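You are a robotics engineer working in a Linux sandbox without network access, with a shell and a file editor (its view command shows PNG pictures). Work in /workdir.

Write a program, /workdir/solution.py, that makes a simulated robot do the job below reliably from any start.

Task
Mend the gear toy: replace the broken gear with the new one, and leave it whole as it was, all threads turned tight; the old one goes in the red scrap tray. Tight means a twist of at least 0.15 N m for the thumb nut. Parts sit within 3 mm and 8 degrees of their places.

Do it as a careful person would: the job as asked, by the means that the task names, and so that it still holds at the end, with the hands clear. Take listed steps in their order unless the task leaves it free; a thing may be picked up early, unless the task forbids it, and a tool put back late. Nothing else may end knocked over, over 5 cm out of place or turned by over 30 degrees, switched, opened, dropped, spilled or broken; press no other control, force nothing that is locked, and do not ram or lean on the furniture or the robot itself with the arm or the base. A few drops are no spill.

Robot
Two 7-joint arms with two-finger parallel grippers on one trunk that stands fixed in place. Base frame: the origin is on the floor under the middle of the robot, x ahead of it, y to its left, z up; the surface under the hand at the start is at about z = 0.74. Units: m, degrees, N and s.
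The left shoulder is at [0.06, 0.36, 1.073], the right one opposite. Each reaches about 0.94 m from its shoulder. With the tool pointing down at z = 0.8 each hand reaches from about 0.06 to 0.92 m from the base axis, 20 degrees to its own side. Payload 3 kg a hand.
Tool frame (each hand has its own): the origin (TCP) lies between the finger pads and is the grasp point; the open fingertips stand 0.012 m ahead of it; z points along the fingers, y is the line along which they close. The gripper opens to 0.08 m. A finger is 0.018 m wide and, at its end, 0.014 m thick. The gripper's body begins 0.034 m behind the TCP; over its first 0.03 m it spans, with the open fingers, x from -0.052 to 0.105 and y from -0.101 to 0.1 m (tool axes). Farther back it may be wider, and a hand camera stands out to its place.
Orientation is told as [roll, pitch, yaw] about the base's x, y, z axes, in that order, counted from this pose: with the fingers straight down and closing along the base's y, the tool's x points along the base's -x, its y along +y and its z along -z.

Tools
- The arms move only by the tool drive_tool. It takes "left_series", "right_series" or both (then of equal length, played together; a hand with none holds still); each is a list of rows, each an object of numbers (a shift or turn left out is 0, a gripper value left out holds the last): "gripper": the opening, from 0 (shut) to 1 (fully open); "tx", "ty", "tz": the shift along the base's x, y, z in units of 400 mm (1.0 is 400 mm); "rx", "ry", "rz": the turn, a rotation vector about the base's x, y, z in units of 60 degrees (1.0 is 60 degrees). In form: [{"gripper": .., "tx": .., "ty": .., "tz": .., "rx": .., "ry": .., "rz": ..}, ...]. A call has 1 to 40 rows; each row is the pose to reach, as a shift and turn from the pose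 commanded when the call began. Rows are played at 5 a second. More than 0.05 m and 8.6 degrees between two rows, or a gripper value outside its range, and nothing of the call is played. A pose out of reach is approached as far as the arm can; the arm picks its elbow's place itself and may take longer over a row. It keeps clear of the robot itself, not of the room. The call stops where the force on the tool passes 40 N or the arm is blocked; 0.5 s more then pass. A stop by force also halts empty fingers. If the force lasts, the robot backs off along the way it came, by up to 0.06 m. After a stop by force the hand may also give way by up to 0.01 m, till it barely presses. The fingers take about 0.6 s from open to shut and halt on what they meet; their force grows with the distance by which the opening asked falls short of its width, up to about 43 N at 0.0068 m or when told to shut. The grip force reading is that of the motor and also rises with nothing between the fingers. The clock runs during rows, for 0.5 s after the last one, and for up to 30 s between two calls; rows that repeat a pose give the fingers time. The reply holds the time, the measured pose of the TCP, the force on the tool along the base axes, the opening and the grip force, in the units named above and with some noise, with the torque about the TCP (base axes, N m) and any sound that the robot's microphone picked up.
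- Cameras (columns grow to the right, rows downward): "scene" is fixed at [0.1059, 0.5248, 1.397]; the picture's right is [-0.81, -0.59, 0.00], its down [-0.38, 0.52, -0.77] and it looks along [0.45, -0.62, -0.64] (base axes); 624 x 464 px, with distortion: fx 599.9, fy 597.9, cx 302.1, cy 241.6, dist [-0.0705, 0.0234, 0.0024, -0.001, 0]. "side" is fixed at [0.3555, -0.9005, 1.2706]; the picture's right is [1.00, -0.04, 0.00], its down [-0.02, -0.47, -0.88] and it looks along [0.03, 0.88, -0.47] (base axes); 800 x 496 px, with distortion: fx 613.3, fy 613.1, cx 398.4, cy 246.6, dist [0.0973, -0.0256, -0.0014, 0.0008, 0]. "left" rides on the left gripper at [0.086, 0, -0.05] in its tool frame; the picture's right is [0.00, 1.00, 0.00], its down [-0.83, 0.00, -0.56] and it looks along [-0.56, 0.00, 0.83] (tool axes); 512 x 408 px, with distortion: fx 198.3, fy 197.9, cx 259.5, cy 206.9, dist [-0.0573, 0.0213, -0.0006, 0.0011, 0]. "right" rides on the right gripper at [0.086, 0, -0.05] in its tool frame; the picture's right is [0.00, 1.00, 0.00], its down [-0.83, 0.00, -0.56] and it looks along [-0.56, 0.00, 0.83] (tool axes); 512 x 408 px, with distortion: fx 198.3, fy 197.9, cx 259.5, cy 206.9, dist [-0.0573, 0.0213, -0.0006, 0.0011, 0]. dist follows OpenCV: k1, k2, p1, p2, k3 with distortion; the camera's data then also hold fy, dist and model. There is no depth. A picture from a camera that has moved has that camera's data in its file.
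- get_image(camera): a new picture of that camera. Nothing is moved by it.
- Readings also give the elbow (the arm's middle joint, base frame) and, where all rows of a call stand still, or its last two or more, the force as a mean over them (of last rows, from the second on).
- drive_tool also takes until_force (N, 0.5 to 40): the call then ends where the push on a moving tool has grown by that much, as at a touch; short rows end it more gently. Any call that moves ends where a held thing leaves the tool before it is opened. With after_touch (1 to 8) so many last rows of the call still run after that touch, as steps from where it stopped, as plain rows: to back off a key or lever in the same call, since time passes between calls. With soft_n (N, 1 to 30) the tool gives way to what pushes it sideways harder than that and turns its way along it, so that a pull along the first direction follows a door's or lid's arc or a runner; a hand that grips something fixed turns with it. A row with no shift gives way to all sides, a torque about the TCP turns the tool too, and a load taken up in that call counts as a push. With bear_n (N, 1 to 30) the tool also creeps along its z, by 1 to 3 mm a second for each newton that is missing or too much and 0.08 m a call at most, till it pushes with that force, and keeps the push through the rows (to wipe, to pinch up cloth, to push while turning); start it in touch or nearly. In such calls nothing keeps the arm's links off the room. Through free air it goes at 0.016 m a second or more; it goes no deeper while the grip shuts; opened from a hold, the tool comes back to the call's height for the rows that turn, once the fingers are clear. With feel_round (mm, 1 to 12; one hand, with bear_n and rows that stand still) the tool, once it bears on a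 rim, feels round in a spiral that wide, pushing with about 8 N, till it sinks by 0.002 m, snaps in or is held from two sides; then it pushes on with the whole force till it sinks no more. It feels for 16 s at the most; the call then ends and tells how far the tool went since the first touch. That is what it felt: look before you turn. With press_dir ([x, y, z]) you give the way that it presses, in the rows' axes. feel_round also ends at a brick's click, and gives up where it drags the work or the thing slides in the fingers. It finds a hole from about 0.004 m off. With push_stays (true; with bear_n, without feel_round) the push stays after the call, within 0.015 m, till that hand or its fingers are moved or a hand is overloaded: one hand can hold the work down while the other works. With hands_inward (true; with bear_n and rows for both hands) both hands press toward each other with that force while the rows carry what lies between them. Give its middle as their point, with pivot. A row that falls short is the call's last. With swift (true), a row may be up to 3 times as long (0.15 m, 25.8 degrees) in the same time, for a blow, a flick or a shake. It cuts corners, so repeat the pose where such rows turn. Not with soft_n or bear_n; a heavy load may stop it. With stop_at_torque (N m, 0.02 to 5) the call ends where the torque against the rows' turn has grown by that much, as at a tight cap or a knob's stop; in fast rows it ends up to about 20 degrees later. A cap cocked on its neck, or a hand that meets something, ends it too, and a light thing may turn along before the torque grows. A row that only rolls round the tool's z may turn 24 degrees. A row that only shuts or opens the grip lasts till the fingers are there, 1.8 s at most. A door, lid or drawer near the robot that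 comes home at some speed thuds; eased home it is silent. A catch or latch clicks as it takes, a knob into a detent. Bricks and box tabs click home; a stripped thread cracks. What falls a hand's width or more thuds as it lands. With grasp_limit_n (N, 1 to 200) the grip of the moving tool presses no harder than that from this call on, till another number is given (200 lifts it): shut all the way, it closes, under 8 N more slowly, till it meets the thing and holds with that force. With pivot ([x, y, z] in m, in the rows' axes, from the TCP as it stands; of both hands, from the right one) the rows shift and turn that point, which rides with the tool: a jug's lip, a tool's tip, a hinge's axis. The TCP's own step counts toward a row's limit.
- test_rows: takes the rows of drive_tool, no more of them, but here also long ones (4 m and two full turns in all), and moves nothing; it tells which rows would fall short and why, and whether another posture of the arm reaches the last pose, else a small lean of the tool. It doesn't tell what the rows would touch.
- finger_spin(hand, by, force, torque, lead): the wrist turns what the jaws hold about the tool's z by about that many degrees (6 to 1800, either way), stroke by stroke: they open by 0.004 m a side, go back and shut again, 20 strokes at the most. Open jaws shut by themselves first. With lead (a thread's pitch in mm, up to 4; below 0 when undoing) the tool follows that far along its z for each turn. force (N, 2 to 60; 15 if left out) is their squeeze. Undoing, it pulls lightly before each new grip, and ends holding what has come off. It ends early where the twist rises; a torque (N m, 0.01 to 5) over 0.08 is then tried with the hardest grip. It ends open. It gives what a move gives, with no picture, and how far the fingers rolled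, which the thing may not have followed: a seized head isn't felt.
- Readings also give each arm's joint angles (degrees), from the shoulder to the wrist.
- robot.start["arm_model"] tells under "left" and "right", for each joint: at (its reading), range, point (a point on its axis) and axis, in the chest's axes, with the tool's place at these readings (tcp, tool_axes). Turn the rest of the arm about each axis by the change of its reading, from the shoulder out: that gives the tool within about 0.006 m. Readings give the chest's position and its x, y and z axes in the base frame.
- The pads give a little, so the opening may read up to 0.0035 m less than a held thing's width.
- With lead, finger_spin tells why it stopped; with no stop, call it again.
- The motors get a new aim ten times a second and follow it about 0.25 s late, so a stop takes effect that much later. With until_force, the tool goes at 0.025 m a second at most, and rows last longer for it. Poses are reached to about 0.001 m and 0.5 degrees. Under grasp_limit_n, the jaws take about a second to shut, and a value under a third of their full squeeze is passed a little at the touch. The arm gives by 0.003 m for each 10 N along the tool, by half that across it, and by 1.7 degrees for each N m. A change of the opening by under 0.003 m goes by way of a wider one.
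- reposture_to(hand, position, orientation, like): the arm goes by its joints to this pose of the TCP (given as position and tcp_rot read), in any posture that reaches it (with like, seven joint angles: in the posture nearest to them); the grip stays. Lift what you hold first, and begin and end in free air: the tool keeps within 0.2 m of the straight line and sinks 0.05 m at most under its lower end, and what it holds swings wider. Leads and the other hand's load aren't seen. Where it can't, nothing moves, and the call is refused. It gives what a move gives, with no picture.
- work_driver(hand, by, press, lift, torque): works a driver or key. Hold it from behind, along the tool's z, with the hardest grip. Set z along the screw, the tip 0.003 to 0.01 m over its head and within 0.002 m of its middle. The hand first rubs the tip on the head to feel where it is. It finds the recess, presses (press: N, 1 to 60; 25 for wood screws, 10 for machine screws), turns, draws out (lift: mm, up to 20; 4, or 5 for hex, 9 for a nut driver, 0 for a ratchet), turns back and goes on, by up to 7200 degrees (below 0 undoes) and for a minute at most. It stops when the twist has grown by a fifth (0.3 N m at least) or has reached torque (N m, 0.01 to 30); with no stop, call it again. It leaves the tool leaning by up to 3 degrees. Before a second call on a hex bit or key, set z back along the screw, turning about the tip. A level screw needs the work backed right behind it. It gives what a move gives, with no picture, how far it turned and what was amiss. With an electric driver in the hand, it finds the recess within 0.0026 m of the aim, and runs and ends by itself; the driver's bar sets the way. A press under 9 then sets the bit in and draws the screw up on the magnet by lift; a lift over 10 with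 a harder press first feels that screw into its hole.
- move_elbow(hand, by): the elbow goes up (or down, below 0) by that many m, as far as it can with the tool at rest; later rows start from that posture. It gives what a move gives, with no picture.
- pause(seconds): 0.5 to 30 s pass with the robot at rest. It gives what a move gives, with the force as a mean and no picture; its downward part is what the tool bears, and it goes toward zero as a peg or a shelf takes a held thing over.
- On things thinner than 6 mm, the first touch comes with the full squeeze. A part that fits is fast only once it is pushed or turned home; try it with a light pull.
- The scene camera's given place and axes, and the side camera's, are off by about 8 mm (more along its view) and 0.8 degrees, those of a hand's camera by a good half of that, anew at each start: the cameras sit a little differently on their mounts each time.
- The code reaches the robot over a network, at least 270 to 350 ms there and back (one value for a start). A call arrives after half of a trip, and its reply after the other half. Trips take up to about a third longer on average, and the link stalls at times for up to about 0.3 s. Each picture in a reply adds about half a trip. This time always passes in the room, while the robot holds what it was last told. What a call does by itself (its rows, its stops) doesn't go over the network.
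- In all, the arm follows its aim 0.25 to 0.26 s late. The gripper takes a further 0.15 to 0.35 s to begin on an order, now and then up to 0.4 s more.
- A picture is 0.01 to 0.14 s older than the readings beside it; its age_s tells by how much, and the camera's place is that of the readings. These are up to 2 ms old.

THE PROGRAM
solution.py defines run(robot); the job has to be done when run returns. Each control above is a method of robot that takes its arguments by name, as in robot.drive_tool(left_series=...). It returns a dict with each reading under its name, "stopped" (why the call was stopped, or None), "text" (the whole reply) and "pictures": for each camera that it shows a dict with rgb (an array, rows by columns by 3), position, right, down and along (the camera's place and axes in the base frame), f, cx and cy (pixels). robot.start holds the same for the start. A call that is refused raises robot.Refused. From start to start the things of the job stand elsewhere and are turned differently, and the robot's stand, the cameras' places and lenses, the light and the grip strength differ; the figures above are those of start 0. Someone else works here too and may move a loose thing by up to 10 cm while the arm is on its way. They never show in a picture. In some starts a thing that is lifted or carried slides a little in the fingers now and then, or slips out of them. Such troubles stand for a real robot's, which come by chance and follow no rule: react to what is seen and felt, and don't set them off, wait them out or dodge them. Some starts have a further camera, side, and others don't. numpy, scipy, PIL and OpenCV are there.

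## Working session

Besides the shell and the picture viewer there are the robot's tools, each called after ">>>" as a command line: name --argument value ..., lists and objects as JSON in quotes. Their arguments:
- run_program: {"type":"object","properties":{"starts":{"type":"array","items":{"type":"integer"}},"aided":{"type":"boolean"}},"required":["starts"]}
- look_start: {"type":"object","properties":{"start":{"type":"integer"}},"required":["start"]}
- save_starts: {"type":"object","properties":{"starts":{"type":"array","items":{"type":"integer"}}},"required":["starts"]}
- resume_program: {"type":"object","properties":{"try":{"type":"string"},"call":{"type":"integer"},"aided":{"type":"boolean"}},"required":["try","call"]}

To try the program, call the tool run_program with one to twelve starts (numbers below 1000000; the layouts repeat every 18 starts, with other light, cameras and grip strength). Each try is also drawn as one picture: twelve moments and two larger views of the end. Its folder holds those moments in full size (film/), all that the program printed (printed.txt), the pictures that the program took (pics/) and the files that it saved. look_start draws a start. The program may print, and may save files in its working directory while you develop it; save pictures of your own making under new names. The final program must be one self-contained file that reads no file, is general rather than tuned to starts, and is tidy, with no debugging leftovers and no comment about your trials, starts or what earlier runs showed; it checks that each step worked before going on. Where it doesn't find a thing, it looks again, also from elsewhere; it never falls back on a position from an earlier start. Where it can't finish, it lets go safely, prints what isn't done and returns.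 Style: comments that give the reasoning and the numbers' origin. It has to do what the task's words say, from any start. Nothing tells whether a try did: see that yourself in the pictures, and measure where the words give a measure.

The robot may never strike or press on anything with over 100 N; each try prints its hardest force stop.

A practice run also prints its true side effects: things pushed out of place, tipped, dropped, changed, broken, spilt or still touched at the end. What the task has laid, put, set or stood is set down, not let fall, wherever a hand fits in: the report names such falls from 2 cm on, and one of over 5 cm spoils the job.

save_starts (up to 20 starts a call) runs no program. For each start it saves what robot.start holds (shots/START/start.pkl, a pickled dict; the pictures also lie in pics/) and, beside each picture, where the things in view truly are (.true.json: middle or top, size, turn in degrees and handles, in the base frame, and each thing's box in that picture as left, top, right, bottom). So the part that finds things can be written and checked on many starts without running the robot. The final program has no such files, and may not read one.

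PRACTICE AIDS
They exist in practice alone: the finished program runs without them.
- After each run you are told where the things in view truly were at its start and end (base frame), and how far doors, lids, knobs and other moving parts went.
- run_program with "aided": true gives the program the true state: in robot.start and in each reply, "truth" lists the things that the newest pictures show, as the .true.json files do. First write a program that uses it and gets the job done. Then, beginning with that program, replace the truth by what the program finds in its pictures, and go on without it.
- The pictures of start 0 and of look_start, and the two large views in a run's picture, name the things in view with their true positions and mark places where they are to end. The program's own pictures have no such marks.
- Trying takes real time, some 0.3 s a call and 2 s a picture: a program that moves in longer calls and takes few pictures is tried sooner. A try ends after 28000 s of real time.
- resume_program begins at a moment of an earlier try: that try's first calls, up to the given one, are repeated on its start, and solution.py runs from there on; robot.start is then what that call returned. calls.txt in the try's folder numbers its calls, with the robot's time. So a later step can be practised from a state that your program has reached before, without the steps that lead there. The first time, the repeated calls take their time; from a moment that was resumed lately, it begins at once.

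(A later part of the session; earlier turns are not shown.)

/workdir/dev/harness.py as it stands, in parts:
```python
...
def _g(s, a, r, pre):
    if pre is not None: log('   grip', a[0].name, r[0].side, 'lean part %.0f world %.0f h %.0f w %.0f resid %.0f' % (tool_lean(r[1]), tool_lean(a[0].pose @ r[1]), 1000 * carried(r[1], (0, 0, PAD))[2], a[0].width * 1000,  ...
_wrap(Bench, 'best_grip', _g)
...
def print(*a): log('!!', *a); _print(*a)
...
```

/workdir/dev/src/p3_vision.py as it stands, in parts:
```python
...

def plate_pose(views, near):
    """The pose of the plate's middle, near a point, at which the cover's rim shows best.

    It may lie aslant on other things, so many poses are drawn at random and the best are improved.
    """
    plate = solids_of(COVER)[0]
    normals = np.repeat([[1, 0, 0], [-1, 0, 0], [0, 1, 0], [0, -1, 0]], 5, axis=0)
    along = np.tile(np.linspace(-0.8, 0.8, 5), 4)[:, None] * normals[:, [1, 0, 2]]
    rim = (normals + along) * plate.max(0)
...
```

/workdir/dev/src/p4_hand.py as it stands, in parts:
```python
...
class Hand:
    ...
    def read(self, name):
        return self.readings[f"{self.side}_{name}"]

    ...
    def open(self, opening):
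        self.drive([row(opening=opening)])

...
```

>>> run_program --starts '[0,2,4,5,7,8,9,10,11,13,16,17]' --aided true

```text
start 0: the program ran to its end; ended at 989 s after 466 calls; force stops 0; side effects: none; picture: runs/060_start0/film.png
truly, at the start (base frame, m): gear toy base middle [0.394, -0.068, 0.777], turned -114.0 degrees; crank gear middle [0.411, -0.029, 0.788], turned -99.0 degrees; flower gear middle [0.377, -0.106, 0.788], turned -99.0 degrees; new gear middle [0.584, -0.402, 0.758], turned -8.0 degrees; gear cover middle [0.394, -0.068, 0.795], turned -114.0 degrees; thumb nut middle [0.428, 0.009, 0.801], turned -114.0 degrees; thumb nut middle [0.359, -0.144, 0.801], turned -114.0 degrees; crank middle [0.409, -0.04, 0.819], turned -99.0 degrees; flower wheel middle [0.376, -0.108, 0.816], turned -99.0 degrees; broken gear middle [0.397, -0.069, 0.778], turned -114.0 degrees; scrap top [0.489, 0.126, 0.753], turned -89.0 degrees; gear toy leaflet middle [0.744, 0.001, 0.873], turned -79.0 degrees; red scrap tray middle [0.489, 0.126, 0.761], turned -89.0 degrees; tennis ball middle [0.577, 0.412, 0.777], turned 65.0 degrees; white odds dish middle [0.577, 0.412, 0.751], turned -114.0 degrees; sample pot plant middle [0.874, -0.44, 0.851], turned -90.0 degrees
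truly, at the end (base frame, m): gear toy base middle [0.394, -0.068, 0.777], turned -113.0 degrees; crank gear middle [0.411, -0.029, 0.788], turned -99.0 degrees; flower gear middle [0.377, -0.106, 0.788], turned -98.0 degrees; new gear middle [0.394, -0.068, 0.778], turned 44.0 degrees; gear cover middle [0.393, -0.068, 0.795], turned -113.0 degrees; thumb nut middle [0.325, 0.039, 0.756], turned -63.0 degrees; thumb nut middle [0.438, -0.324, 0.756], turned 142.0 degrees; crank middle [0.358, 0.191, 0.771], turned -114.0 degrees; flower wheel middle [0.525, -0.326, 0.768], turned -114.0 degrees; broken gear middle [0.491, 0.126, 0.763], turned -119.0 degrees; scrap top [0.489, 0.126, 0.753], turned -89.0 degrees; repair board middle [0.415, -0.145, 0.744], turned -89.0 degrees; tennis ball middle [0.577, 0.412, 0.777], turned 65.0 degrees; white odds dish middle [0.577, 0.412, 0.751], turned -114.0 degrees; red scrap tray middle [0.489, 0.126, 0.761], turned -89.0 degrees; gear toy leaflet middle [0.744, 0.001, 0.873], turned -79.0 degrees
Trying again: dropped on purpose.
Trying again: the cover isn't where it was.
Trying again: dropped on purpose.
Trying again: dropped on purpose.
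Trying again: dropped on purpose.
Trying again: something slipped out of the right hand.
DONE
DONE 987.9 real 1484 cpu 80 mem 346

start 2: the program ran to its end; ended at 688 s after 277 calls; force stops 0; side effects: none; picture: runs/060_start2/film.png
truly, at the start (base frame, m): gear toy base middle [0.404, -0.146, 0.777], turned -88.0 degrees; crank gear middle [0.403, -0.104, 0.788], turned -73.0 degrees; flower gear middle [0.406, -0.188, 0.788], turned -73.0 degrees; new gear middle [0.522, -0.392, 0.759], turned -175.0 degrees; gear cover middle [0.404, -0.146, 0.795], turned -88.0 degrees; thumb nut middle [0.401, -0.062, 0.801], turned -88.0 degrees; thumb nut middle [0.407, -0.23, 0.801], turned -88.0 degrees; crank middle [0.406, -0.114, 0.819], turned -73.0 degrees; flower wheel middle [0.407, -0.19, 0.816], turned -73.0 degrees; broken gear middle [0.407, -0.146, 0.778], turned -88.0 degrees; scrap top [0.489, 0.107, 0.753], turned -90.0 degrees; gear toy leaflet middle [0.735, -0.187, 0.873], turned -101.0 degrees; red scrap tray middle [0.489, 0.107, 0.761], turned -90.0 degrees; repair board middle [0.408, -0.162, 0.744], turned -90.0 degrees; tennis ball middle [0.703, 0.315, 0.777], turned 96.0 degrees; white odds dish middle [0.703, 0.315, 0.751], turned -83.0 degrees
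truly, at the end (base frame, m): gear toy base middle [0.405, -0.147, 0.777], turned -87.0 degrees; crank gear middle [0.404, -0.105, 0.788], turned -73.0 degrees; flower gear middle [0.407, -0.189, 0.788], turned -72.0 degrees; new gear middle [0.522, -0.392, 0.759], turned -175.0 degrees; gear cover middle [0.385, -0.085, 0.793], turned -88.0 degrees; thumb nut middle [0.5, -0.025, 0.756], turned -166.0 degrees; thumb nut middle [0.487, -0.474, 0.756], turned -7.0 degrees; crank middle [0.354, 0.052, 0.771], turned -72.0 degrees; flower wheel middle [0.426, -0.415, 0.768], turned -73.0 degrees; broken gear middle [0.409, -0.146, 0.778], turned -87.0 degrees; scrap top [0.49, 0.107, 0.753], turned -90.0 degrees; repair board middle [0.408, -0.162, 0.744], turned -90.0 degrees; red scrap tray middle [0.49, 0.107, 0.761], turned -90.0 degrees; gear toy leaflet middle [0.735, -0.187, 0.873], turned -101.0 degrees
Trying again: dropped on purpose.
Trying again: the left hand met something on its way down.
Trying again: the left hand met something on its way down.
Trying again: the left hand met something on its way down.
Trying again: the left hand met something on its way down.
Trying again: the left hand met something on its way down.
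Trying again: the left hand met something on its way down.
GAVE UP at 5 lift off the cover the left hand met something on its way down

start 4: the program ran to its end; ended at 1031 s after 456 calls; force stops 0; side effects: none; picture: runs/060_start4/film.png
truly, at the start (base frame, m): gear toy base middle [0.454, -0.054, 0.777], turned -65.0 degrees; crank gear middle [0.436, -0.016, 0.788], turned -50.0 degrees; flower gear middle [0.472, -0.092, 0.788], turned -50.0 degrees; new gear middle [0.397, -0.242, 0.759], turned 35.0 degrees; gear cover middle [0.454, -0.054, 0.795], turned -65.0 degrees; thumb nut middle [0.419, 0.022, 0.801], turned -65.0 degrees; thumb nut middle [0.49, -0.13, 0.801], turned -65.0 degrees; crank middle [0.443, -0.024, 0.819], turned -50.0 degrees; flower wheel middle [0.473, -0.094, 0.816], turned -50.0 degrees; broken gear middle [0.457, -0.053, 0.778], turned -65.0 degrees; scrap top [0.49, 0.168, 0.753], turned -90.0 degrees; red scrap tray middle [0.49, 0.168, 0.761], turned -90.0 degrees; gear toy leaflet middle [0.785, 0.014, 0.873], turned -83.0 degrees; tennis ball middle [0.637, 0.424, 0.777], turned 97.0 degrees; white odds dish middle [0.637, 0.424, 0.751], turned -82.0 degrees; repair board middle [0.412, -0.102, 0.744], turned -90.0 degrees
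truly, at the end (base frame, m): gear toy base middle [0.454, -0.056, 0.777], turned -64.0 degrees; crank gear middle [0.436, -0.018, 0.788], turned -50.0 degrees; flower gear middle [0.472, -0.093, 0.788], turned -49.0 degrees; new gear middle [0.454, -0.056, 0.778], turned 27.0 degrees; gear cover middle [0.454, -0.055, 0.795], turned -64.0 degrees; thumb nut middle [0.299, 0.062, 0.756], turned 23.0 degrees; thumb nut middle [0.536, 0.039, 0.756], turned 47.0 degrees; crank middle [0.369, 0.116, 0.771], turned -64.0 degrees; flower wheel middle [0.491, -0.315, 0.768], turned -51.0 degrees; broken gear middle [0.492, 0.17, 0.763], turned -60.0 degrees; scrap top [0.49, 0.168, 0.753], turned -90.0 degrees; repair board middle [0.412, -0.102, 0.744], turned -90.0 degrees; red scrap tray middle [0.49, 0.168, 0.761], turned -90.0 degrees; tennis ball middle [0.637, 0.424, 0.777], turned 97.0 degrees; white odds dish middle [0.637, 0.424, 0.751], turned -82.0 degrees; gear toy leaflet middle [0.785, 0.014, 0.873], turned -83.0 degrees
Trying again: dropped on purpose.
Trying again: dropped on purpose.
Trying again: dropped on purpose.
Trying again: dropped on purpose.
DONE
DONE 1030.2 real 1604 cpu 77 mem 342

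start 5: the program ran to its end; ended at 710 s after 290 calls; force stops 0; side effects: none; picture: runs/060_start5/film.png
truly, at the start (base frame, m): gear toy base middle [0.467, -0.05, 0.777], turned -99.0 degrees; crank gear middle [0.473, -0.008, 0.788], turned -84.0 degrees; flower gear middle [0.461, -0.091, 0.788], turned -84.0 degrees; new gear middle [0.561, -0.237, 0.759], turned -10.0 degrees; gear cover middle [0.467, -0.05, 0.795], turned -99.0 degrees; thumb nut middle [0.48, 0.033, 0.801], turned -99.0 degrees; thumb nut middle [0.454, -0.133, 0.801], turned -99.0 degrees; crank middle [0.474, -0.019, 0.819], turned -84.0 degrees; flower wheel middle [0.461, -0.093, 0.816], turned -84.0 degrees; broken gear middle [0.47, -0.05, 0.778], turned -99.0 degrees; scrap top [0.394, 0.148, 0.753], turned -34.0 degrees; gear toy leaflet middle [0.778, 0.086, 0.873], turned -100.0 degrees; red scrap tray middle [0.394, 0.148, 0.761], turned -34.0 degrees; repair board middle [0.417, -0.016, 0.744], turned -89.0 degrees; sample pot plant middle [0.874, -0.34, 0.851], turned -90.0 degrees; tennis ball middle [0.609, 0.492, 0.777], turned 102.0 degrees
truly, at the end (base frame, m): gear toy base middle [0.468, -0.051, 0.777], turned -98.0 degrees; crank gear middle [0.475, -0.009, 0.788], turned -84.0 degrees; flower gear middle [0.462, -0.093, 0.788], turned -83.0 degrees; new gear middle [0.562, -0.237, 0.759], turned -10.0 degrees; gear cover middle [0.452, -0.049, 0.793], turned -98.0 degrees; thumb nut middle [0.438, 0.237, 0.756], turned 13.0 degrees; thumb nut middle [0.387, -0.213, 0.756], turned -129.0 degrees; crank middle [0.539, 0.164, 0.771], turned -83.0 degrees; flower wheel middle [0.489, -0.315, 0.768], turned -83.0 degrees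; broken gear middle [0.471, -0.051, 0.778], turned -98.0 degrees; scrap top [0.394, 0.148, 0.753], turned -34.0 degrees; gear toy leaflet middle [0.778, 0.086, 0.873], turned -100.0 degrees; red scrap tray middle [0.394, 0.148, 0.761], turned -34.0 degrees; repair board middle [0.418, -0.016, 0.744], turned -89.0 degrees; sample pot plant middle [0.874, -0.34, 0.851], turned -90.0 degrees; tennis ball middle [0.609, 0.492, 0.777], turned 102.0 degrees
Trying again: dropped on purpose.
Trying again: the cover is nowhere to be seen.
Trying again: no hand can take the cover.
Trying again: no hand can take the cover.
Trying again: no hand can take the cover.
Trying again: no hand can take the cover.
Trying again: no hand can take the cover.
GAVE UP at 5 lift off the cover no hand can take the cover

start 7: the program ran to its end; ended at 1139 s after 477 calls; force stops 0; side effects: none; picture: runs/060_start7/film.png
truly, at the start (base frame, m): gear toy base middle [0.394, -0.071, 0.777], turned -74.0 degrees; crank gear middle [0.383, -0.031, 0.788], turned -59.0 degrees; flower gear middle [0.405, -0.112, 0.788], turned -59.0 degrees; new gear middle [0.543, -0.175, 0.759], turned -69.0 degrees; gear cover middle [0.394, -0.071, 0.795], turned -74.0 degrees; thumb nut middle [0.371, 0.01, 0.801], turned -74.0 degrees; thumb nut middle [0.417, -0.152, 0.801], turned -74.0 degrees; crank middle [0.388, -0.04, 0.819], turned -59.0 degrees; flower wheel middle [0.406, -0.113, 0.816], turned -59.0 degrees; broken gear middle [0.397, -0.07, 0.778], turned -74.0 degrees; scrap top [0.478, 0.192, 0.753], turned -89.0 degrees; red scrap tray middle [0.478, 0.192, 0.761], turned -89.0 degrees; gear toy leaflet middle [0.746, 0.038, 0.873], turned -105.0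 degrees; repair board middle [0.404, -0.08, 0.744], turned -89.0 degrees; tennis ball middle [0.593, 0.441, 0.777], turned 86.0 degrees
truly, at the end (base frame, m): gear toy base middle [0.394, -0.072, 0.777], turned -73.0 degrees; crank gear middle [0.381, -0.031, 0.788], turned -59.0 degrees; flower gear middle [0.405, -0.112, 0.788], turned -58.0 degrees; new gear middle [0.393, -0.072, 0.778], turned 39.0 degrees; gear cover middle [0.419, -0.09, 0.793], turned -76.0 degrees; thumb nut middle [0.525, 0.036, 0.756], turned 25.0 degrees; thumb nut middle [0.537, -0.264, 0.756], turned 12.0 degrees; crank middle [0.341, 0.115, 0.771], turned -73.0 degrees; flower wheel middle [0.427, -0.451, 0.768], turned -60.0 degrees; broken gear middle [0.482, 0.189, 0.763], turned -91.0 degrees; scrap top [0.478, 0.191, 0.753], turned -89.0 degrees; repair board middle [0.404, -0.08, 0.744], turned -89.0 degrees; red scrap tray middle [0.478, 0.191, 0.761], turned -89.0 degrees; tennis ball middle [0.593, 0.441, 0.777], turned 86.0 degrees; white odds dish middle [0.593, 0.441, 0.751], turned -93.0 degrees; gear toy leaflet middle [0.746, 0.038, 0.873], turned -105.0 degrees
Trying again: dropped on purpose.
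Trying again: dropped on purpose.
Trying again: the cover didn't go on.
Trying again: dropped on purpose.
Trying again: the cover isn't where it was.
The left arm stays as it is: it found no way there; nothing moved
Trying again: the right hand met something on its way down.
Trying again: the left hand met something on its way down.
Trying again: the left hand met something on its way down.
Trying again: the right hand met something on its way down.
Trying again: the left hand met something on its way down.
eak
                               ~~~~^^^^^^^^^^^^
  File "solution.py", line 2277, in HOOK
    job.attempt(step); _LEFT[0] = None; _report(job, step.__name__)
    ~~~~~~~~~~~^^^^^^
  File "solution.py", line 1720, in attempt
    return step(*arguments)
  File "solution.py", line 1922, in uncover
    self.park(cover)
    ~~~~~~~~~^^^^^^^
  File "solution.py", line 1642, in park
    hand = self.pick_up(part)
  File "solution.py", line 1583, in pick_up
    self.lift(hand, part, grip)
    ~~~~~~~~~^^^^^^^^^^^^^^^^^^
  File "solution.py", line 1568, in lift
    local = self.reach_for(hand, part, grip)
  File "solution.py", line 1563, in reach_for
    hand.approach(part.pose @ grip)
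    ~~~~~~~~~~~~~^^^^^^^^^^^^^^^^^^
  File "solution.py", line 861, in approach
    raise Bump(f"the {self.side} hand met something on its way down")
<run_path>.Bump: the right hand met something on its way down

start 8: the program ran to its end; ended at 1406 s after 722 calls; force stops 0; side effects: none; picture: runs/060_start8/film.png
truly, at the start (base frame, m): gear toy base middle [0.439, -0.078, 0.777], turned -93.0 degrees; crank gear middle [0.441, -0.036, 0.788], turned -78.0 degrees; flower gear middle [0.437, -0.12, 0.788], turned -78.0 degrees; new gear middle [0.551, -0.048, 0.759], turned 29.0 degrees; gear cover middle [0.439, -0.078, 0.795], turned -93.0 degrees; thumb nut middle [0.444, 0.006, 0.801], turned -93.0 degrees; thumb nut middle [0.435, -0.162, 0.801], turned -93.0 degrees; crank middle [0.444, -0.046, 0.819], turned -78.0 degrees; flower wheel middle [0.438, -0.122, 0.816], turned -78.0 degrees; broken gear middle [0.443, -0.078, 0.778], turned -93.0 degrees; scrap top [0.456, 0.138, 0.753], turned -46.0 degrees; red scrap tray middle [0.456, 0.138, 0.761], turned -46.0 degrees; repair board middle [0.459, 0.053, 0.744], turned -90.0 degrees; gear toy leaflet middle [0.828, 0.161, 0.873], turned -96.0 degrees
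truly, at the end (base frame, m): gear toy base middle [0.44, -0.077, 0.777], turned -91.0 degrees; crank gear middle [0.441, -0.035, 0.788], turned -76.0 degrees; flower gear middle [0.439, -0.12, 0.788], turned -77.0 degrees; new gear middle [0.44, -0.077, 0.778], turned -23.0 degrees; gear cover middle [0.425, 0.401, 0.754], turned 1.0 degrees; thumb nut middle [0.565, 0.037, 0.756], turned 6.0 degrees; thumb nut middle [0.549, -0.16, 0.756], turned 2.0 degrees; crank middle [0.453, 0.303, 0.771], turned -77.0 degrees; flower wheel middle [0.563, -0.315, 0.768], turned -63.0 degrees; broken gear middle [0.46, 0.139, 0.763], turned -74.0 degrees; scrap top [0.457, 0.138, 0.753], turned -46.0 degrees; tennis ball middle [0.529, 0.559, 0.777], turned 98.0 degrees; white odds dish middle [0.529, 0.559, 0.751], turned -81.0 degrees; red scrap tray middle [0.457, 0.138, 0.761], turned -46.0 degrees; repair board middle [0.459, 0.053, 0.744], turned -90.0 degrees
Trying again: dropped on purpose.
Trying again: dropped on purpose.
Trying again: the right hand didn't get where it was sent.
Trying again: dropped on purpose.
Trying again: something slipped out of the left hand.
Trying again: the cover found no footing.
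Trying again: dropped on purpose.
Trying again: the left hand met something on its way down.
Trying again: no grip takes the cover where it has to go.
Trying again: no grip takes the cover where it has to go.
Trying again: no grip takes the cover where it has to go.
Trying again: no grip takes the cover where it has to go.
Trying again: no grip takes the cover where it has to go.
                            ~~~~^^^^^^^^^^^^
  File "solution.py", line 2277, in HOOK
    job.attempt(step); _LEFT[0] = None; _report(job, step.__name__)
    ~~~~~~~~~~~^^^^^^
  File "solution.py", line 1720, in attempt
    return step(*arguments)
  File "solution.py", line 2052, in fit_cover
    hand, _ = self.bring(cover, aside=0.08)
              ~~~~~~~~~~^^^^^^^^^^^^^^^^^^^
  File "solution.py", line 1943, in bring
    hand, target = self.pick_up_for(part, [spun(self.toy.pose @ part.seat, angle)
                   ~~~~~~~~~~~~~~~~^^^^^^^^^^^^^^^^^^^^^^^^^^^^^^^^^^^^^^^^^^^^^^
                                           for angle in angles])
                                           ^^^^^^^^^^^^^^^^^^^^^
  File "solution.py", line 1595, in pick_up_for
    raise Trouble(f"no grip takes the {part.name} where it has to go")
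<run_path>.Trouble: no grip takes the cover where it has to go

start 9: the program ran to its end; ended at 562 s after 236 calls; force stops 0; side effects: none; picture: runs/060_start9/film.png
truly, at the start (base frame, m): gear toy base middle [0.475, -0.226, 0.777], turned -71.0 degrees; crank gear middle [0.461, -0.187, 0.788], turned -56.0 degrees; flower gear middle [0.489, -0.266, 0.788], turned -56.0 degrees; new gear middle [0.615, -0.181, 0.759], turned 60.0 degrees; gear cover middle [0.475, -0.226, 0.795], turned -71.0 degrees; thumb nut middle [0.447, -0.147, 0.801], turned -71.0 degrees; thumb nut middle [0.502, -0.306, 0.801], turned -71.0 degrees; crank middle [0.467, -0.196, 0.819], turned -56.0 degrees; flower wheel middle [0.49, -0.268, 0.816], turned -56.0 degrees; broken gear middle [0.478, -0.225, 0.778], turned -71.0 degrees; scrap top [0.581, 0.022, 0.753], turned -88.0 degrees; red scrap tray middle [0.581, 0.022, 0.761], turned -88.0 degrees; gear toy leaflet middle [0.854, -0.104, 0.873], turned -74.0 degrees; repair board middle [0.508, -0.25, 0.744], turned -88.0 degrees; tennis ball middle [0.751, 0.294, 0.777], turned 67.0 degrees
truly, at the end (base frame, m): gear toy base middle [0.476, -0.226, 0.777], turned -70.0 degrees; crank gear middle [0.463, -0.187, 0.788], turned -56.0 degrees; flower gear middle [0.49, -0.266, 0.788], turned -56.0 degrees; new gear middle [0.615, -0.181, 0.759], turned 60.0 degrees; gear cover middle [0.468, -0.267, 0.792], turned -71.0 degrees; thumb nut middle [0.551, -0.125, 0.756], turned 55.0 degrees; thumb nut middle [0.613, -0.313, 0.756], turned 56.0 degrees; crank middle [0.432, -0.05, 0.765], turned -78.0 degrees; flower wheel middle [0.614, -0.454, 0.768], turned -56.0 degrees; broken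 gear middle [0.479, -0.225, 0.778], turned -71.0 degrees; scrap top [0.581, 0.021, 0.753], turned -88.0 degrees; repair board middle [0.508, -0.251, 0.744], turned -88.0 degrees; red scrap tray middle [0.581, 0.021, 0.761], turned -88.0 degrees; tennis ball middle [0.751, 0.294, 0.777], turned 67.0 degrees; white odds dish middle [0.751, 0.294, 0.751], turned -112.0 degrees; gear toy leaflet middle [0.854, -0.104, 0.873], turned -74.0 degrees
Trying again: the crank isn't where it was.
Trying again: dropped on purpose.
Trying again: no hand can take the cover.
Trying again: no hand can take the cover.
Trying again: no hand can take the cover.
Trying again: no hand can take the cover.
Trying again: no hand can take the cover.
Trying again: no hand can take the cover.
GAVE UP at 5 lift off the cover no hand can take the cover

start 10: the program ran to its end; ended at 1031 s after 475 calls; force stops 0; side effects: none; picture: runs/060_start10/film.png
truly, at the start (base frame, m): gear toy base middle [0.428, -0.065, 0.777], turned -142.0 degrees; crank gear middle [0.461, -0.04, 0.788], turned -127.0 degrees; flower gear middle [0.395, -0.091, 0.788], turned -127.0 degrees; new gear middle [0.496, -0.321, 0.759], turned -10.0 degrees; gear cover middle [0.428, -0.065, 0.795], turned -142.0 degrees; thumb nut middle [0.494, -0.014, 0.801], turned -142.0 degrees; thumb nut middle [0.361, -0.117, 0.801], turned -142.0 degrees; crank middle [0.455, -0.048, 0.819], turned -127.0 degrees; flower wheel middle [0.393, -0.093, 0.816], turned -127.0 degrees; broken gear middle [0.43, -0.068, 0.778], turned -142.0 degrees; scrap top [0.539, 0.229, 0.753], turned -90.0 degrees; gear toy leaflet middle [0.735, 0.039, 0.873], turned -91.0 degrees; red scrap tray middle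 [0.539, 0.229, 0.761], turned -90.0 degrees; repair board middle [0.457, -0.04, 0.744], turned -90.0 degrees; tennis ball middle [0.628, 0.483, 0.777], turned 79.0 degrees; white odds dish middle [0.628, 0.483, 0.751], turned -100.0 degrees
truly, at the end (base frame, m): gear toy base middle [0.426, -0.062, 0.777], turned -141.0 degrees; crank gear middle [0.459, -0.036, 0.788], turned -127.0 degrees; flower gear middle [0.393, -0.088, 0.788], turned -127.0 degrees; new gear middle [0.426, -0.062, 0.778], turned 16.0 degrees; gear cover middle [0.426, -0.062, 0.795], turned -141.0 degrees; thumb nut middle [0.425, 0.201, 0.756], turned -17.0 degrees; thumb nut middle [0.424, 0.137, 0.756], turned 2.0 degrees; crank middle [0.367, 0.094, 0.771], turned -142.0 degrees; flower wheel middle [0.565, -0.333, 0.768], turned -113.0 degrees; broken gear middle [0.538, 0.231, 0.763], turned 29.0 degrees; scrap top [0.539, 0.229, 0.753], turned -90.0 degrees; repair board middle [0.457, -0.04, 0.744], turned -90.0 degrees; red scrap tray middle [0.539, 0.229, 0.761], turned -90.0 degrees; tennis ball middle [0.628, 0.483, 0.777], turned 79.0 degrees; white odds dish middle [0.628, 0.483, 0.751], turned -100.0 degrees; gear toy leaflet middle [0.735, 0.039, 0.873], turned -91.0 degrees
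Trying again: dropped on purpose.
Trying again: dropped on purpose.
Trying again: dropped on purpose.
Trying again: dropped on purpose.
DONE
DONE 1029.7 real 1630 cpu 108 mem 346

start 11: the program ran to its end; ended at 640 s after 268 calls; force stops 0; side effects: none; picture: runs/060_start11/film.png
truly, at the start (base frame, m): gear toy base middle [0.369, -0.26, 0.777], turned -83.0 degrees; crank gear middle [0.364, -0.218, 0.788], turned -68.0 degrees; flower gear middle [0.374, -0.302, 0.788], turned -68.0 degrees; new gear middle [0.409, -0.061, 0.759], turned 70.0 degrees; gear cover middle [0.369, -0.26, 0.795], turned -83.0 degrees; thumb nut middle [0.359, -0.177, 0.801], turned -83.0 degrees; thumb nut middle [0.379, -0.343, 0.801], turned -83.0 degrees; crank middle [0.368, -0.228, 0.819], turned -68.0 degrees; flower wheel middle [0.375, -0.303, 0.816], turned -68.0 degrees; broken gear middle [0.372, -0.26, 0.778], turned -83.0 degrees; scrap top [0.523, -0.075, 0.753], turned -113.0 degrees; gear toy leaflet middle [0.749, -0.126, 0.873], turned -90.0 degrees; red scrap tray middle [0.523, -0.075, 0.761], turned -113.0 degrees; repair board middle [0.415, -0.135, 0.744], turned -92.0 degrees
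truly, at the end (base frame, m): gear toy base middle [0.37, -0.26, 0.777], turned -83.0 degrees; crank gear middle [0.365, -0.218, 0.788], turned -68.0 degrees; flower gear middle [0.375, -0.301, 0.788], turned -68.0 degrees; new gear middle [0.41, -0.061, 0.759], turned 70.0 degrees; gear cover middle [0.45, -0.264, 0.754], turned -82.0 degrees; thumb nut middle [0.363, 0.013, 0.756], turned 53.0 degrees; thumb nut middle [0.399, -0.524, 0.756], turned -87.0 degrees; crank middle [0.328, -0.061, 0.771], turned -68.0 degrees; flower wheel middle [0.489, -0.49, 0.768], turned -68.0 degrees; broken gear middle [0.373, -0.26, 0.778], turned -83.0 degrees; scrap top [0.523, -0.075, 0.753], turned -113.0 degrees; repair board middle [0.415, -0.135, 0.744], turned -92.0 degrees; red scrap tray middle [0.523, -0.075, 0.761], turned -113.0 degrees; tennis ball middle [0.462, 0.369, 0.777], turned 94.0 degrees; white odds dish middle [0.462, 0.369, 0.751], turned -85.0 degrees; gear toy leaflet middle [0.749, -0.126, 0.873], turned -90.0 degrees
Trying again: dropped on purpose.
Trying again: the right hand met something on its way down.
Trying again: the left hand met something on its way down.
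Trying again: the right hand met something on its way down.
Trying again: the left hand met something on its way down.
Trying again: the right hand met something on its way down.
Trying again: the right hand met something on its way down.
GAVE UP at 5 lift off the cover the right hand met something on its way down

start 13: the program ran to its end; ended at 1031 s after 448 calls; force stops 0; side effects: none; picture: runs/060_start13/film.png
truly, at the start (base frame, m): gear toy base middle [0.436, -0.205, 0.777], turned -81.0 degrees; crank gear middle [0.429, -0.163, 0.788], turned -66.0 degrees; flower gear middle [0.443, -0.246, 0.788], turned -66.0 degrees; new gear middle [0.594, -0.359, 0.759], turned 2.0 degrees; gear cover middle [0.436, -0.205, 0.795], turned -81.0 degrees; thumb nut middle [0.422, -0.122, 0.801], turned -81.0 degrees; thumb nut middle [0.449, -0.288, 0.801], turned -81.0 degrees; crank middle [0.434, -0.173, 0.819], turned -66.0 degrees; flower wheel middle [0.443, -0.248, 0.816], turned -66.0 degrees; broken gear middle [0.439, -0.204, 0.778], turned -81.0 degrees; scrap top [0.476, 0.023, 0.753], turned 94.0 degrees; red scrap tray middle [0.476, 0.023, 0.761], turned 94.0 degrees; gear toy leaflet middle [0.816, -0.05, 0.873], turned -100.0 degrees; repair board middle [0.465, -0.138, 0.744], turned -90.0 degrees
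truly, at the end (base frame, m): gear toy base middle [0.434, -0.206, 0.777], turned -80.0 degrees; crank gear middle [0.427, -0.165, 0.788], turned -69.0 degrees; flower gear middle [0.441, -0.247, 0.788], turned -65.0 degrees; new gear middle [0.434, -0.206, 0.778], turned 56.0 degrees; gear cover middle [0.575, -0.16, 0.754], turned -95.0 degrees; thumb nut middle [0.376, 0.014, 0.756], turned 26.0 degrees; thumb nut middle [0.512, -0.376, 0.756], turned -13.0 degrees; crank middle [0.442, 0.177, 0.771], turned -66.0 degrees; flower wheel middle [0.401, -0.477, 0.768], turned -65.0 degrees; broken gear middle [0.48, 0.025, 0.763], turned -87.0 degrees; scrap top [0.476, 0.023, 0.753], turned 94.0 degrees; repair board middle [0.465, -0.138, 0.744], turned -90.0 degrees; red scrap tray middle [0.476, 0.023, 0.761], turned 94.0 degrees; gear toy leaflet middle [0.816, -0.05, 0.873], turned -100.0 degrees; tennis ball middle [0.622, 0.409, 0.777], turned 91.0 degrees; white odds dish middle [0.622, 0.409, 0.751], turned -88.0 degrees
Trying again: dropped on purpose.
Trying again: the right hand met something on its way down.
Trying again: the left hand met something on its way down.
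Trying again: dropped on purpose.
Trying again: the left hand met something on its way down.
Trying again: the right hand met something on its way down.
Trying again: the right hand met something on its way down.
Trying again: dropped on purpose.
DONE
DONE 1030.2 real 1572 cpu 68 mem 341

start 16: the program ran to its end; ended at 906 s after 409 calls; force stops 0; side effects: none; picture: runs/060_start16/film.png
truly, at the start (base frame, m): gear toy base middle [0.478, 0.022, 0.777], turned -77.0 degrees; crank gear middle [0.469, 0.063, 0.788], turned -62.0 degrees; flower gear middle [0.487, -0.019, 0.788], turned -62.0 degrees; new gear middle [0.488, -0.191, 0.759], turned 45.0 degrees; gear cover middle [0.478, 0.022, 0.795], turned -77.0 degrees; thumb nut middle [0.46, 0.104, 0.801], turned -77.0 degrees; thumb nut middle [0.496, -0.06, 0.801], turned -77.0 degrees; crank middle [0.474, 0.053, 0.819], turned -62.0 degrees; flower wheel middle [0.488, -0.021, 0.816], turned -62.0 degrees; broken gear middle [0.481, 0.023, 0.778], turned -77.0 degrees; scrap top [0.503, 0.238, 0.753], turned -90.0 degrees; red scrap tray middle [0.503, 0.238, 0.761], turned -90.0 degrees; gear toy leaflet middle [0.72, 0.002, 0.873], turned -90.0 degrees; repair board middle [0.422, -0.031, 0.744], turned -90.0 degrees; tennis ball middle [0.651, 0.465, 0.777], turned 97.0 degrees; white odds dish middle [0.651, 0.465, 0.751], turned -82.0 degrees
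truly, at the end (base frame, m): gear toy base middle [0.477, 0.021, 0.777], turned -76.0 degrees; crank gear middle [0.466, 0.062, 0.788], turned -51.0 degrees; flower gear middle [0.487, -0.02, 0.788], turned -53.0 degrees; new gear middle [0.477, 0.021, 0.778], turned -36.0 degrees; gear cover middle [0.476, 0.022, 0.795], turned -76.0 degrees; thumb nut middle [0.462, 0.35, 0.756], turned 76.0 degrees; thumb nut middle [0.4, 0.238, 0.756], turned 31.0 degrees; crank middle [0.344, -0.083, 0.771], turned -62.0 degrees; flower wheel middle [0.426, -0.265, 0.768], turned -62.0 degrees; broken gear middle [0.504, 0.239, 0.763], turned -60.0 degrees; scrap top [0.503, 0.238, 0.753], turned -90.0 degrees; repair board middle [0.422, -0.031, 0.744], turned -90.0 degrees; gear toy leaflet middle [0.72, 0.002, 0.873], turned -90.0 degrees; red scrap tray middle [0.503, 0.238, 0.761], turned -90.0 degrees; tennis ball middle [0.651, 0.465, 0.777], turned 97.0 degrees; white odds dish middle [0.651, 0.465, 0.751], turned -82.0 degrees
Trying again: dropped on purpose.
Trying again: dropped on purpose.
Trying again: dropped on purpose.
Trying again: dropped on purpose.
DONE
DONE 905.0 real 1436 cpu 71 mem 346

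start 17: the program ran to its end; ended at 1111 s after 502 calls; force stops 0; side effects: none; picture: runs/060_start17/film.png
truly, at the start (base frame, m): gear toy base middle [0.434, -0.109, 0.777], turned -47.0 degrees; crank gear middle [0.406, -0.078, 0.788], turned -32.0 degrees; flower gear middle [0.463, -0.14, 0.788], turned -32.0 degrees; new gear middle [0.479, -0.273, 0.759], turned 138.0 degrees; gear cover middle [0.434, -0.109, 0.795], turned -47.0 degrees; thumb nut middle [0.377, -0.048, 0.801], turned -47.0 degrees; thumb nut middle [0.491, -0.171, 0.801], turned -47.0 degrees; crank middle [0.415, -0.084, 0.819], turned -32.0 degrees; flower wheel middle [0.465, -0.141, 0.816], turned -32.0 degrees; broken gear middle [0.437, -0.107, 0.778], turned -47.0 degrees; scrap top [0.544, 0.205, 0.753], turned -89.0 degrees; repair board middle [0.467, -0.066, 0.744], turned -89.0 degrees; red scrap tray middle [0.544, 0.205, 0.761], turned -89.0 degrees; gear toy leaflet middle [0.782, 0.046, 0.873], turned -92.0 degrees
truly, at the end (base frame, m): gear toy base middle [0.437, -0.108, 0.777], turned -47.0 degrees; crank gear middle [0.409, -0.077, 0.788], turned -27.0 degrees; flower gear middle [0.466, -0.138, 0.788], turned -28.0 degrees; new gear middle [0.437, -0.108, 0.778], turned 151.0 degrees; gear cover middle [0.514, 0.0, 0.754], turned -46.0 degrees; thumb nut middle [0.553, 0.073, 0.756], turned 5.0 degrees; thumb nut middle [0.424, -0.325, 0.756], turned 45.0 degrees; crank middle [0.398, 0.099, 0.771], turned -2.0 degrees; flower wheel middle [0.564, -0.339, 0.768], turned -32.0 degrees; broken gear middle [0.547, 0.208, 0.763], turned -60.0 degrees; scrap top [0.544, 0.205, 0.753], turned -89.0 degrees; repair board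 middle [0.467, -0.066, 0.744], turned -89.0 degrees; red scrap tray middle [0.544, 0.205, 0.761], turned -89.0 degrees; gear toy leaflet middle [0.782, 0.046, 0.873], turned -92.0 degrees; tennis ball middle [0.744, 0.376, 0.777], turned 93.0 degrees; white odds dish middle [0.744, 0.376, 0.751], turned -86.0 degrees
Trying again: dropped on purpose.
Trying again: dropped on purpose.
Trying again: dropped on purpose.
Trying again: the left hand didn't get where it was sent.
Trying again: the cover is nowhere to be seen.
DONE
DONE 1109.8 real 1642 cpu 80 mem 347
```

```bash
cd /workdir; for s in 2 5 7 9 11; do echo "--- $s"; awk '/DROP/{c++} c>='$([ $s = 7 ] && echo 3 || echo 1) runs/060_start$s/log.txt | grep "DROP\|lie \|grip \|!!\|recognise cover F\|measure cover" | uniq | sed 's/TRUE/T/; s/near ([^)]*)//; s/Trying again: //; s/change ([^)]*)//; s/lean part//' | cut -c1-175 | head -11; done
```

```text
--- 2
DROP (387.5 -38.1 856.3 y-81.5 t0.2) toy (404.9 -147.2 749.0 y-87.0 t0.0)
!! dropped on purpose.
   recognise cover False 
   lie cover 0.65 0.66 0.13 0.13 -> 0.66 (390.1 -85.3 790.1 y-87.6 t58.1) down False sure False  T [0.385, -0.085] y-88.0 t58 z[0.767, 0.819]
   grip cover left  -0 world 0 h 8 w 53 resid 0 awk 22.3
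   measure cover True 0.68 (389.9 -85.3 790.0 y-87.6 t58.1)  T [0.385, -0.085] y-88.0 t58 z[0.767, 0.819]
!! the left hand met something on its way down.
   grip cover left  -0 world 0 h 8 w 53 resid 0 awk 26.6
   measure cover True 0.71 (389.6 -83.6 790.0 y-87.6 t58.1)  T [0.385, -0.085] y-88.0 t58 z[0.767, 0.819]
!! the left hand met something on its way down.
   grip cover left  -0 world 0 h 8 w 53 resid 0 awk 52.3
--- 5
DROP (401.2 -48.5 856.0 y-103.1 t0.3) toy (467.6 -51.3 749.0 y-98.3 t0.0)
!! dropped on purpose.
   lie cover 0.16 0.19 0.12 0.12 -> 0.00 (155.0 110.0 749.0 y-90.0 t0.0) down False sure True  T [0.452, -0.049] y-98.0 t62 z[0.767, 0.82]
   recognise cover False 
   lie cover 0.07 0.05 0.06 0.05 -> 0.00 (401.2 -48.5 749.0 y-103.1 t0.0) down False sure True  T [0.452, -0.049] y-98.0 t62 z[0.767, 0.82]
   lie cover 0.12 0.13 0.14 0.12 -> 0.00 (180.0 155.0 749.0 y-180.0 t0.0) down False sure True  T [0.452, -0.049] y-98.0 t62 z[0.767, 0.82]
   recognise cover False 
!! the cover is nowhere to be seen.
   lie cover 0.14 0.13 0.18 0.19 -> 0.00 (155.0 125.0 749.0 y-90.0 t0.0) down False sure True  T [0.452, -0.049] y-98.0 t62 z[0.767, 0.82]
   recognise cover False 
   lie cover 0.07 0.07 0.10 0.10 -> 0.00 (401.2 -48.5 749.0 y-103.1 t0.0) down False sure True  T [0.452, -0.049] y-98.0 t62 z[0.767, 0.82]
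--- 7
DROP (423.2 -125.4 856.7 y-81.7 t0.2) toy (393.5 -71.6 749.0 y-73.4 t0.0)
!! dropped on purpose.
   recognise cover False 
   lie cover 0.73 0.73 0.49 0.51 -> 0.73 (414.9 -91.2 789.7 y-75.8 t56.9) down False sure False  T [0.419, -0.09] y-76.0 t57 z[0.767, 0.818]
   grip cover right  0 world 0 h 8 w 53 resid 2 awk 18.4
   measure cover False 0.20 (414.9 -91.2 789.7 y-75.8 t56.9)  T [0.419, -0.09] y-76.0 t57 z[0.767, 0.818]
!! the cover isn't where it was.
!! The left arm stays as it is: it found no way there; nothing moved
   lie cover 0.12 0.12 0.14 0.16 -> 0.00 (185.0 -110.0 749.0 y0.0 t0.0) down False sure False  T [0.419, -0.09] y-76.0 t57 z[0.767, 0.818]
   recognise cover False 
   lie cover 0.22 0.76 0.39 0.19 -> 0.76 (414.8 -91.2 789.5 y-75.7 t56.9) down False sure False  T [0.419, -0.09] y-76.0 t57 z[0.767, 0.818]
--- 9
DROP (473.3 -315.6 856.2 y-82.3 t0.3) toy (475.9 -226.2 749.0 y-70.6 t0.0)
!! dropped on purpose.
   lie cover 0.06 0.05 0.03 0.04 -> 0.00 (287.4 -241.9 749.0 y-89.7 t0.0) down False sure True  T [0.468, -0.267] y-71.0 t53 z[0.767, 0.817]
   lie cover 0.07 0.07 0.06 0.05 -> 0.00 (287.3 -189.4 749.0 y-91.3 t0.0) down False sure True  T [0.468, -0.267] y-71.0 t53 z[0.767, 0.817]
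   recognise cover False 
   lie cover 0.76 0.75 0.43 0.47 -> 0.76 (472.8 -265.5 788.6 y-71.3 t52.7) down False sure False  T [0.468, -0.267] y-71.0 t53 z[0.767, 0.817]
!! no hand can take the cover.
!! GAVE UP at 5 lift off the cover no hand can take the cover
--- 11
DROP (487.8 -279.0 854.6 y-81.2 t0.2) toy (370.0 -260.1 749.0 y-82.9 t0.0)
!! dropped on purpose.
   lie cover 0.76 0.76 0.57 0.57 -> 0.76 (449.7 -263.8 749.0 y-82.1 t0.0) down False sure True  T [0.45, -0.264] y-82.0 t0 z[0.749, 0.76]
   grip cover right  -0 world -0 h 10 w 53 resid 0 awk 20.0
   measure cover True 0.74 (449.6 -264.2 749.0 y-82.4 t0.0)  T [0.45, -0.264] y-82.0 t0 z[0.749, 0.76]
!! the right hand met something on its way down.
   grip cover left  -0 world -0 h 10 w 53 resid 0 awk 19.7
   measure cover True 0.85 (449.2 -263.7 749.0 y-82.3 t0.0)  T [0.45, -0.264] y-82.0 t0 z[0.749, 0.76]
!! the left hand met something on its way down.
   grip cover right  -0 world -0 h 10 w 53 resid 0 awk 21.5
   measure cover True 0.77 (449.5 -263.9 749.0 y-82.1 t0.0)  T [0.45, -0.264] y-82.0 t0 z[0.749, 0.76]
```

```bash
cd /workdir; for s in 8 13 17; do echo "--- $s"; awk '/DROP/{c++} c>='$([ $s = 8 ] && echo 3 || ([ $s = 17 ] && echo 3 || echo 1)) runs/060_start$s/log.txt | grep "DROP\|lie \|grip \|!!\|hold c\|RESULT" | uniq | sed 's/TRUE/T/; s/near ([^)]*)//; s/Trying again: //; s/change ([^)]*)//; s/lean part//; s/ was .* turned [^]]*]//; s/| toy.*//; s/lie cover .* ->/lie/' | cut -c1-150 | head -$([ $s = 8 ] && echo 24 || echo 12); done; sed -n '/^COVER/,/^$/p;/^BASE/,/^$/p' dev/src/p2_shapes.py | head -40
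```

```text
--- 8
DROP (503.6 23.7 855.8 y-78.8 t0.4) toy (440.4 -77.9 749.0 y-91.1 t0.0)
!! dropped on purpose.
   lie 0.74 (508.0 -10.1 761.1 y-94.6 t27.2) down False sure False  T [0.511, -0.01] y-95.0 t28 z[0.749, 0.784]
   grip cover left  -0 world 0 h 8 w 53 resid 0 awk 15.1
!! something slipped out of the left hand.
   lie 0.68 (506.9 -7.6 761.8 y-95.1 t29.0) down False sure False  T [0.51, -0.008] y-95.0 t29 z[0.749, 0.785]
   grip cover left  -0 world 0 h 8 w 53 resid 0 awk 7.8
   hold cover share 0.46 in tool [-20.6  -0.1   9.2] (561.9 350.2 773.1 y-93.3 t3.6) T [0.562, 0.35] y-95.0 t13 z[0.762, 0.785]
!! the cover found no footing.
   hold cover share 0.52 in tool [-20.8  -0.7  10.3] (438.1 413.4 772.5 y9.6 t3.5) T [0.437, 0.414] y8.0 t12 z[0.762, 0.789]
RESULT uncover (438.4 411.1 749.0 y9.1 t0.0) T [0.439, 0.411] y9.0 t0 z[0.749, 0.76] 
   lie 0.73 (438.5 411.4 749.0 y9.2 t0.0) down False sure True  T [0.439, 0.411] y9.0 t0 z[0.749, 0.76]
   grip cover left  -0 world -0 h 8 w 53 resid 0 awk 2.2
DROP (469.7 331.6 863.8 y-2.4 t0.4) toy (440.1 -77.3 749.0 y-91.2 t0.0)
!! dropped on purpose.
   lie 0.79 (457.0 370.4 749.0 y3.0 t0.0) down False sure True  T [0.457, 0.37] y3.0 t0 z[0.749, 0.76]
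   grip cover left  -0 world -0 h 10 w 53 resid 0 awk 18.5
!! the left hand met something on its way down.
   grip cover left  -0 world -0 h 10 w 53 resid 0 awk 7.7
   hold cover share 0.89 in tool [-40.   -0.1  15.6] (487.2 399.6 769.0 y2.9 t0.6) T [0.487, 0.4] y3.0 t0 z[0.768, 0.78]
   grip cover left  -0 world -0 h 8 w 53 resid 0 awk 3.1
   hold cover share 0.88 in tool [-38.9  -0.3  13.7] (487.5 399.9 769.4 y2.9 t0.5) T [0.487, 0.4] y3.0 t0 z[0.768, 0.78]
   grip cover left  -0 world -0 h 8 w 53 resid 0 awk 3.6
   hold cover share 0.94 in tool [-39.8  -0.2  13.5] (488.7 398.9 767.5 y3.1 t0.7) T [0.489, 0.399] y3.0 t0 z[0.767, 0.779]
--- 13
DROP (500.2 -193.3 857.2 y-81.9 t0.2) toy (435.4 -205.9 749.0 y-80.4 t0.0)
!! dropped on purpose.
   lie 0.68 (533.8 -189.5 749.0 y-81.8 t0.0) down True sure True  T [0.534, -0.19] y-82.0 t180 z[0.749, 0.76]
RESULT uncover (533.8 -189.5 749.0 y-81.8 t0.0) T [0.534, -0.19] y-82.0 t180 z[0.749, 0.76] 
   grip broken gear right  -0 world -0 h 14 w 17 resid 0 awk 3.8
   grip new gear right  -0 world -0 h 14 w 17 resid 0 awk 0.0
   grip cover right  -0 world -0 h 10 w 53 resid 0 awk 18.4
!! the right hand met something on its way down.
   grip cover left  -0 world -0 h 8 w 53 resid 0 awk 18.6
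!! the left hand met something on its way down.
   grip cover left  -0 world -0 h 8 w 53 resid 0 awk 18.9
DROP (534.3 -190.6 948.9 y-81.8 t0.3) toy (435.5 -206.4 749.0 y-80.4 t0.0)
--- 17
DROP (485.1 -62.8 856.4 y-40.4 t0.3) toy (437.0 -107.8 749.0 y-46.6 t0.0)
!! dropped on purpose.
   lie 0.00 (239.4 -168.3 749.0 y-89.3 t0.0) down False sure True  T [0.457, -0.092] y-47.0 t45 z[0.767, 0.813]
   lie 0.00 (238.3 -70.4 749.0 y-89.6 t0.0) down False sure True  T [0.457, -0.092] y-47.0 t45 z[0.767, 0.813]
   lie 0.00 (485.1 -62.8 749.0 y-40.4 t0.0) down False sure True  T [0.457, -0.092] y-47.0 t45 z[0.767, 0.813]
!! the left hand didn't get where it was sent.
   lie 0.00 (241.3 -159.9 749.0 y-90.3 t0.0) down False sure True  T [0.457, -0.092] y-47.0 t45 z[0.767, 0.813]
   lie 0.00 (240.0 -67.5 749.0 y-90.0 t0.0) down False sure True  T [0.457, -0.092] y-47.0 t45 z[0.767, 0.813]
   lie 0.00 (485.1 -62.8 749.0 y-40.4 t0.0) down False sure True  T [0.457, -0.092] y-47.0 t45 z[0.767, 0.813]
   lie 0.00 (234.9 -71.1 749.0 y-90.9 t0.0) down False sure True  T [0.457, -0.092] y-47.0 t45 z[0.767, 0.813]
   lie 0.00 (234.6 -128.7 749.0 y-89.1 t0.0) down False sure True  T [0.457, -0.092] y-47.0 t45 z[0.767, 0.813]
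!! the cover is nowhere to be seen.
BASE = [("green", [slab(209.3, 99.2, 3.8, [(1.1, -0.3), (0, 2.4), (0, 14), (1.1, 16.7),
                                           (3.8, 17.8)])]),
        (None, [solid for x in (-84, 84) for solid in (rod(9, 17, 41, x), rod(3, 41, 56, x))])]
COVER = [("clear", [block([-100, 100], [-26.7, 26.7], [0, 4])]
COVER = [("clear", [block([-100, 100], [-26.7, 26.7], [0, 4])]
          + [block([-55, 55], [side * 24.2, side * 26.7], [0, 11]) for side in (-1, 1)])]
          + [block([-55, 55], [side * 24.2, side * 26.7], [0, 11]) for side in (-1, 1)])]
NUT = [("black", [lathe([(9.5, 0.4), (12.65, 3), (12.65, 13.2)])])]
NUT = [("black", [lathe([(9.5, 0.4), (12.65, 3), (12.65, 13.2)])])]
CRANK = [("red", [rod(10.7, 0.4, 25.6), block([0, 31.4], [-6.5, 6.5], [20.5, 25])]),
CRANK = [("red", [rod(10.7, 0.4, 25.6), block([0, 31.4], [-6.5, 6.5], [20.5, 25])]),
         ("yellow", [lathe([(6, 25.5), (7.45, 37), (7.15, 41.5), (5, 44)], 25)])]
         ("yellow", [lathe([(6, 25.5), (7.45, 37), (7.15, 41.5), (5, 44)], 25)])]
FLOWER = [("pink", [rod(7, 0, 21)] + around(ellipsoid([13.2, 13.6, 4.7], [21.5, 0, 21]), 5)),
FLOWER = [("pink", [rod(7, 0, 21)] + around(ellipsoid([13.2, 13.6, 4.7], [21.5, 0, 21]), 5)),
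          ("yellow", [lathe([(10.4, 23.2), (10.6, 31.6), (10.3, 35.4), (8.4, 37.6)])])]
          ("yellow", [lathe([(10.4, 23.2), (10.6, 31.6), (10.3, 35.4), (8.4, 37.6)])])]
TRAY = [("red", [block([-58, 58], [-48, 48], [0, 4])]
TRAY = [("red", [block([-58, 58], [-48, 48], [0, 4])]
         + [block([-58, 58], [side * 46, side * 49], [0, 24]) for side in (-1, 1)]
         + [block([-58, 58], [side * 46, side * 49], [0, 24]) for side in (-1, 1)]
         + [block([side * 56, side * 59], [-48, 48], [0, 24]) for side in (-1, 1)])]
         + [block([side * 56, side * 59], [-48, 48], [0, 24]) for side in (-1, 1)])]
```

```bash
cd /workdir; sed -n '/^def plate_pose/,/^$/p' dev/src/p3_vision.py; python3 - <<'EOF'
s=open('/workdir/dev/src/p3_vision.py').read()
i=s.index('def plate_pose'); print(s[i+300:i+3200].split('\n\n\n')[0])
EOF
sed -n '/^def finger_solids/,/^$/p' dev/src/p*.py | head -14; sed -n '/^def tool_pose/,/^def alike/p' dev/src/p1_geometry.py | head -50; grep -n "def small_gear" -A8 dev/src/p2_shapes.py
```

```text
def plate_pose(views, near):
    """The pose of the plate's middle, near a point, at which the cover's rim shows best.

 0, 0], [0, 1, 0], [0, -1, 0]], 5, axis=0)
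    along = np.tile(np.linspace(-0.8, 0.8, 5), 4)[:, None] * normals[:, [1, 0, 2]]
    rim = (normals + along) * plate.max(0)
    maps = [np.where(view.covered([]), np.float32("nan"), tinted(view.likeness("clear")))
            for view in views]

    def contrast(guesses, band):
        turns = Rotation.from_euler("xyz", guesses[:, 3:], degrees=True).as_matrix()
        points = np.vstack([rim - band * normals, rim + band * normals])
        points = points @ turns.transpose(0, 2, 1) + guesses[:, None, :3]
        total = 0
        for view, image in zip(views, maps):
            pixels = np.float32(view.project(points.reshape(-1, 3))).reshape(len(guesses), -1, 2)
            inner, outer = np.hsplit(cv2.remap(image, np.clip(pixels, -9, 999), None,
                                               cv2.INTER_LINEAR, borderValue=float("nan")), 2)
            total += np.nansum(np.clip(inner - outer, -0.4, 0.4), axis=1)
        return total

    draw = np.random.default_rng(0).normal
    guesses = draw([*near[:2], near[2] + 0.02, 0, 0, 0], [0.03, 0.03, 0.015, 30, 8, 90], (30000, 6))
    guesses = guesses[np.argsort(-contrast(guesses, 0.01))[:200]]
    for band in np.array([10, 8, 8, 6, 6, 4, 4, 3, 2]) * MM:
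        tried = guesses[:, None] + draw(0, band * np.array([0.5, 0.5, 0.5, 700, 300, 300]),
                                        (len(guesses), 40, 6))
        scores = contrast(tried.reshape(-1, 6), band).reshape(len(guesses), -1)
        best = np.argsort(-scores.max(1))[:len(guesses) * 2 // 3]
        guesses = tried[best, scores[best].argmax(1)]
    x, y, z, roll, pitch, yaw = guesses[0]
    return level((x, y, z), yaw) @ turn(y=pitch) @ turn(x=wrap(roll, 180))

def finger_solids(opening):
    """Pads and links in the tool frame, a little larger than they are."""
    half = opening / MM / 2
    solids = []
    for side in (-1, 1):
        pad = block([-10, 10], [side * (half - 0.5), side * (half + 16)], [-12, 13.5])
        link = np.vstack([block([-11, 11], [side * (half + 4), side * (half + 17)], [-4]),
                          block([-20, 20], [side * (half + 10), side * (half + 50)], [-34])])
        solids += [pad, link]
    return solids

def tool_pose(point, yaw, lean=0.0):
    """Fingers down at a point; with lean > 0 the hand's back leans to its camera's side."""
    return level(point, yaw) @ turn(y=-lean) @ FINGERS_DOWN


def tool_yaw(pose):
    """Taken from the closing line, which a lean leaves alone."""
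    return float(np.degrees(np.arctan2(-pose[0, 1], pose[1, 1])))


def tool_lean(pose):
    return float(np.degrees(np.arctan2(-pose[2, 0], -pose[2, 2])))


59:def small_gear(colour):
60-    return [(colour, toothed(12, 14.6, 20.2, (2.27, 2.12, 1.05))
61-             + [rod(6.3, 0, 21), rod(5.1, 0, 29), lathe([(3.5, 0), (3.5, 38.4), (2.5, 39.4)])])]
62-
63-
64-def big_gear(colour):
65-    return [(colour, toothed(16, 20.1, 26.3, (2.24, 1.61, 0.72)) + [rod(8.6, 0, 20)])]
66-
67-
```

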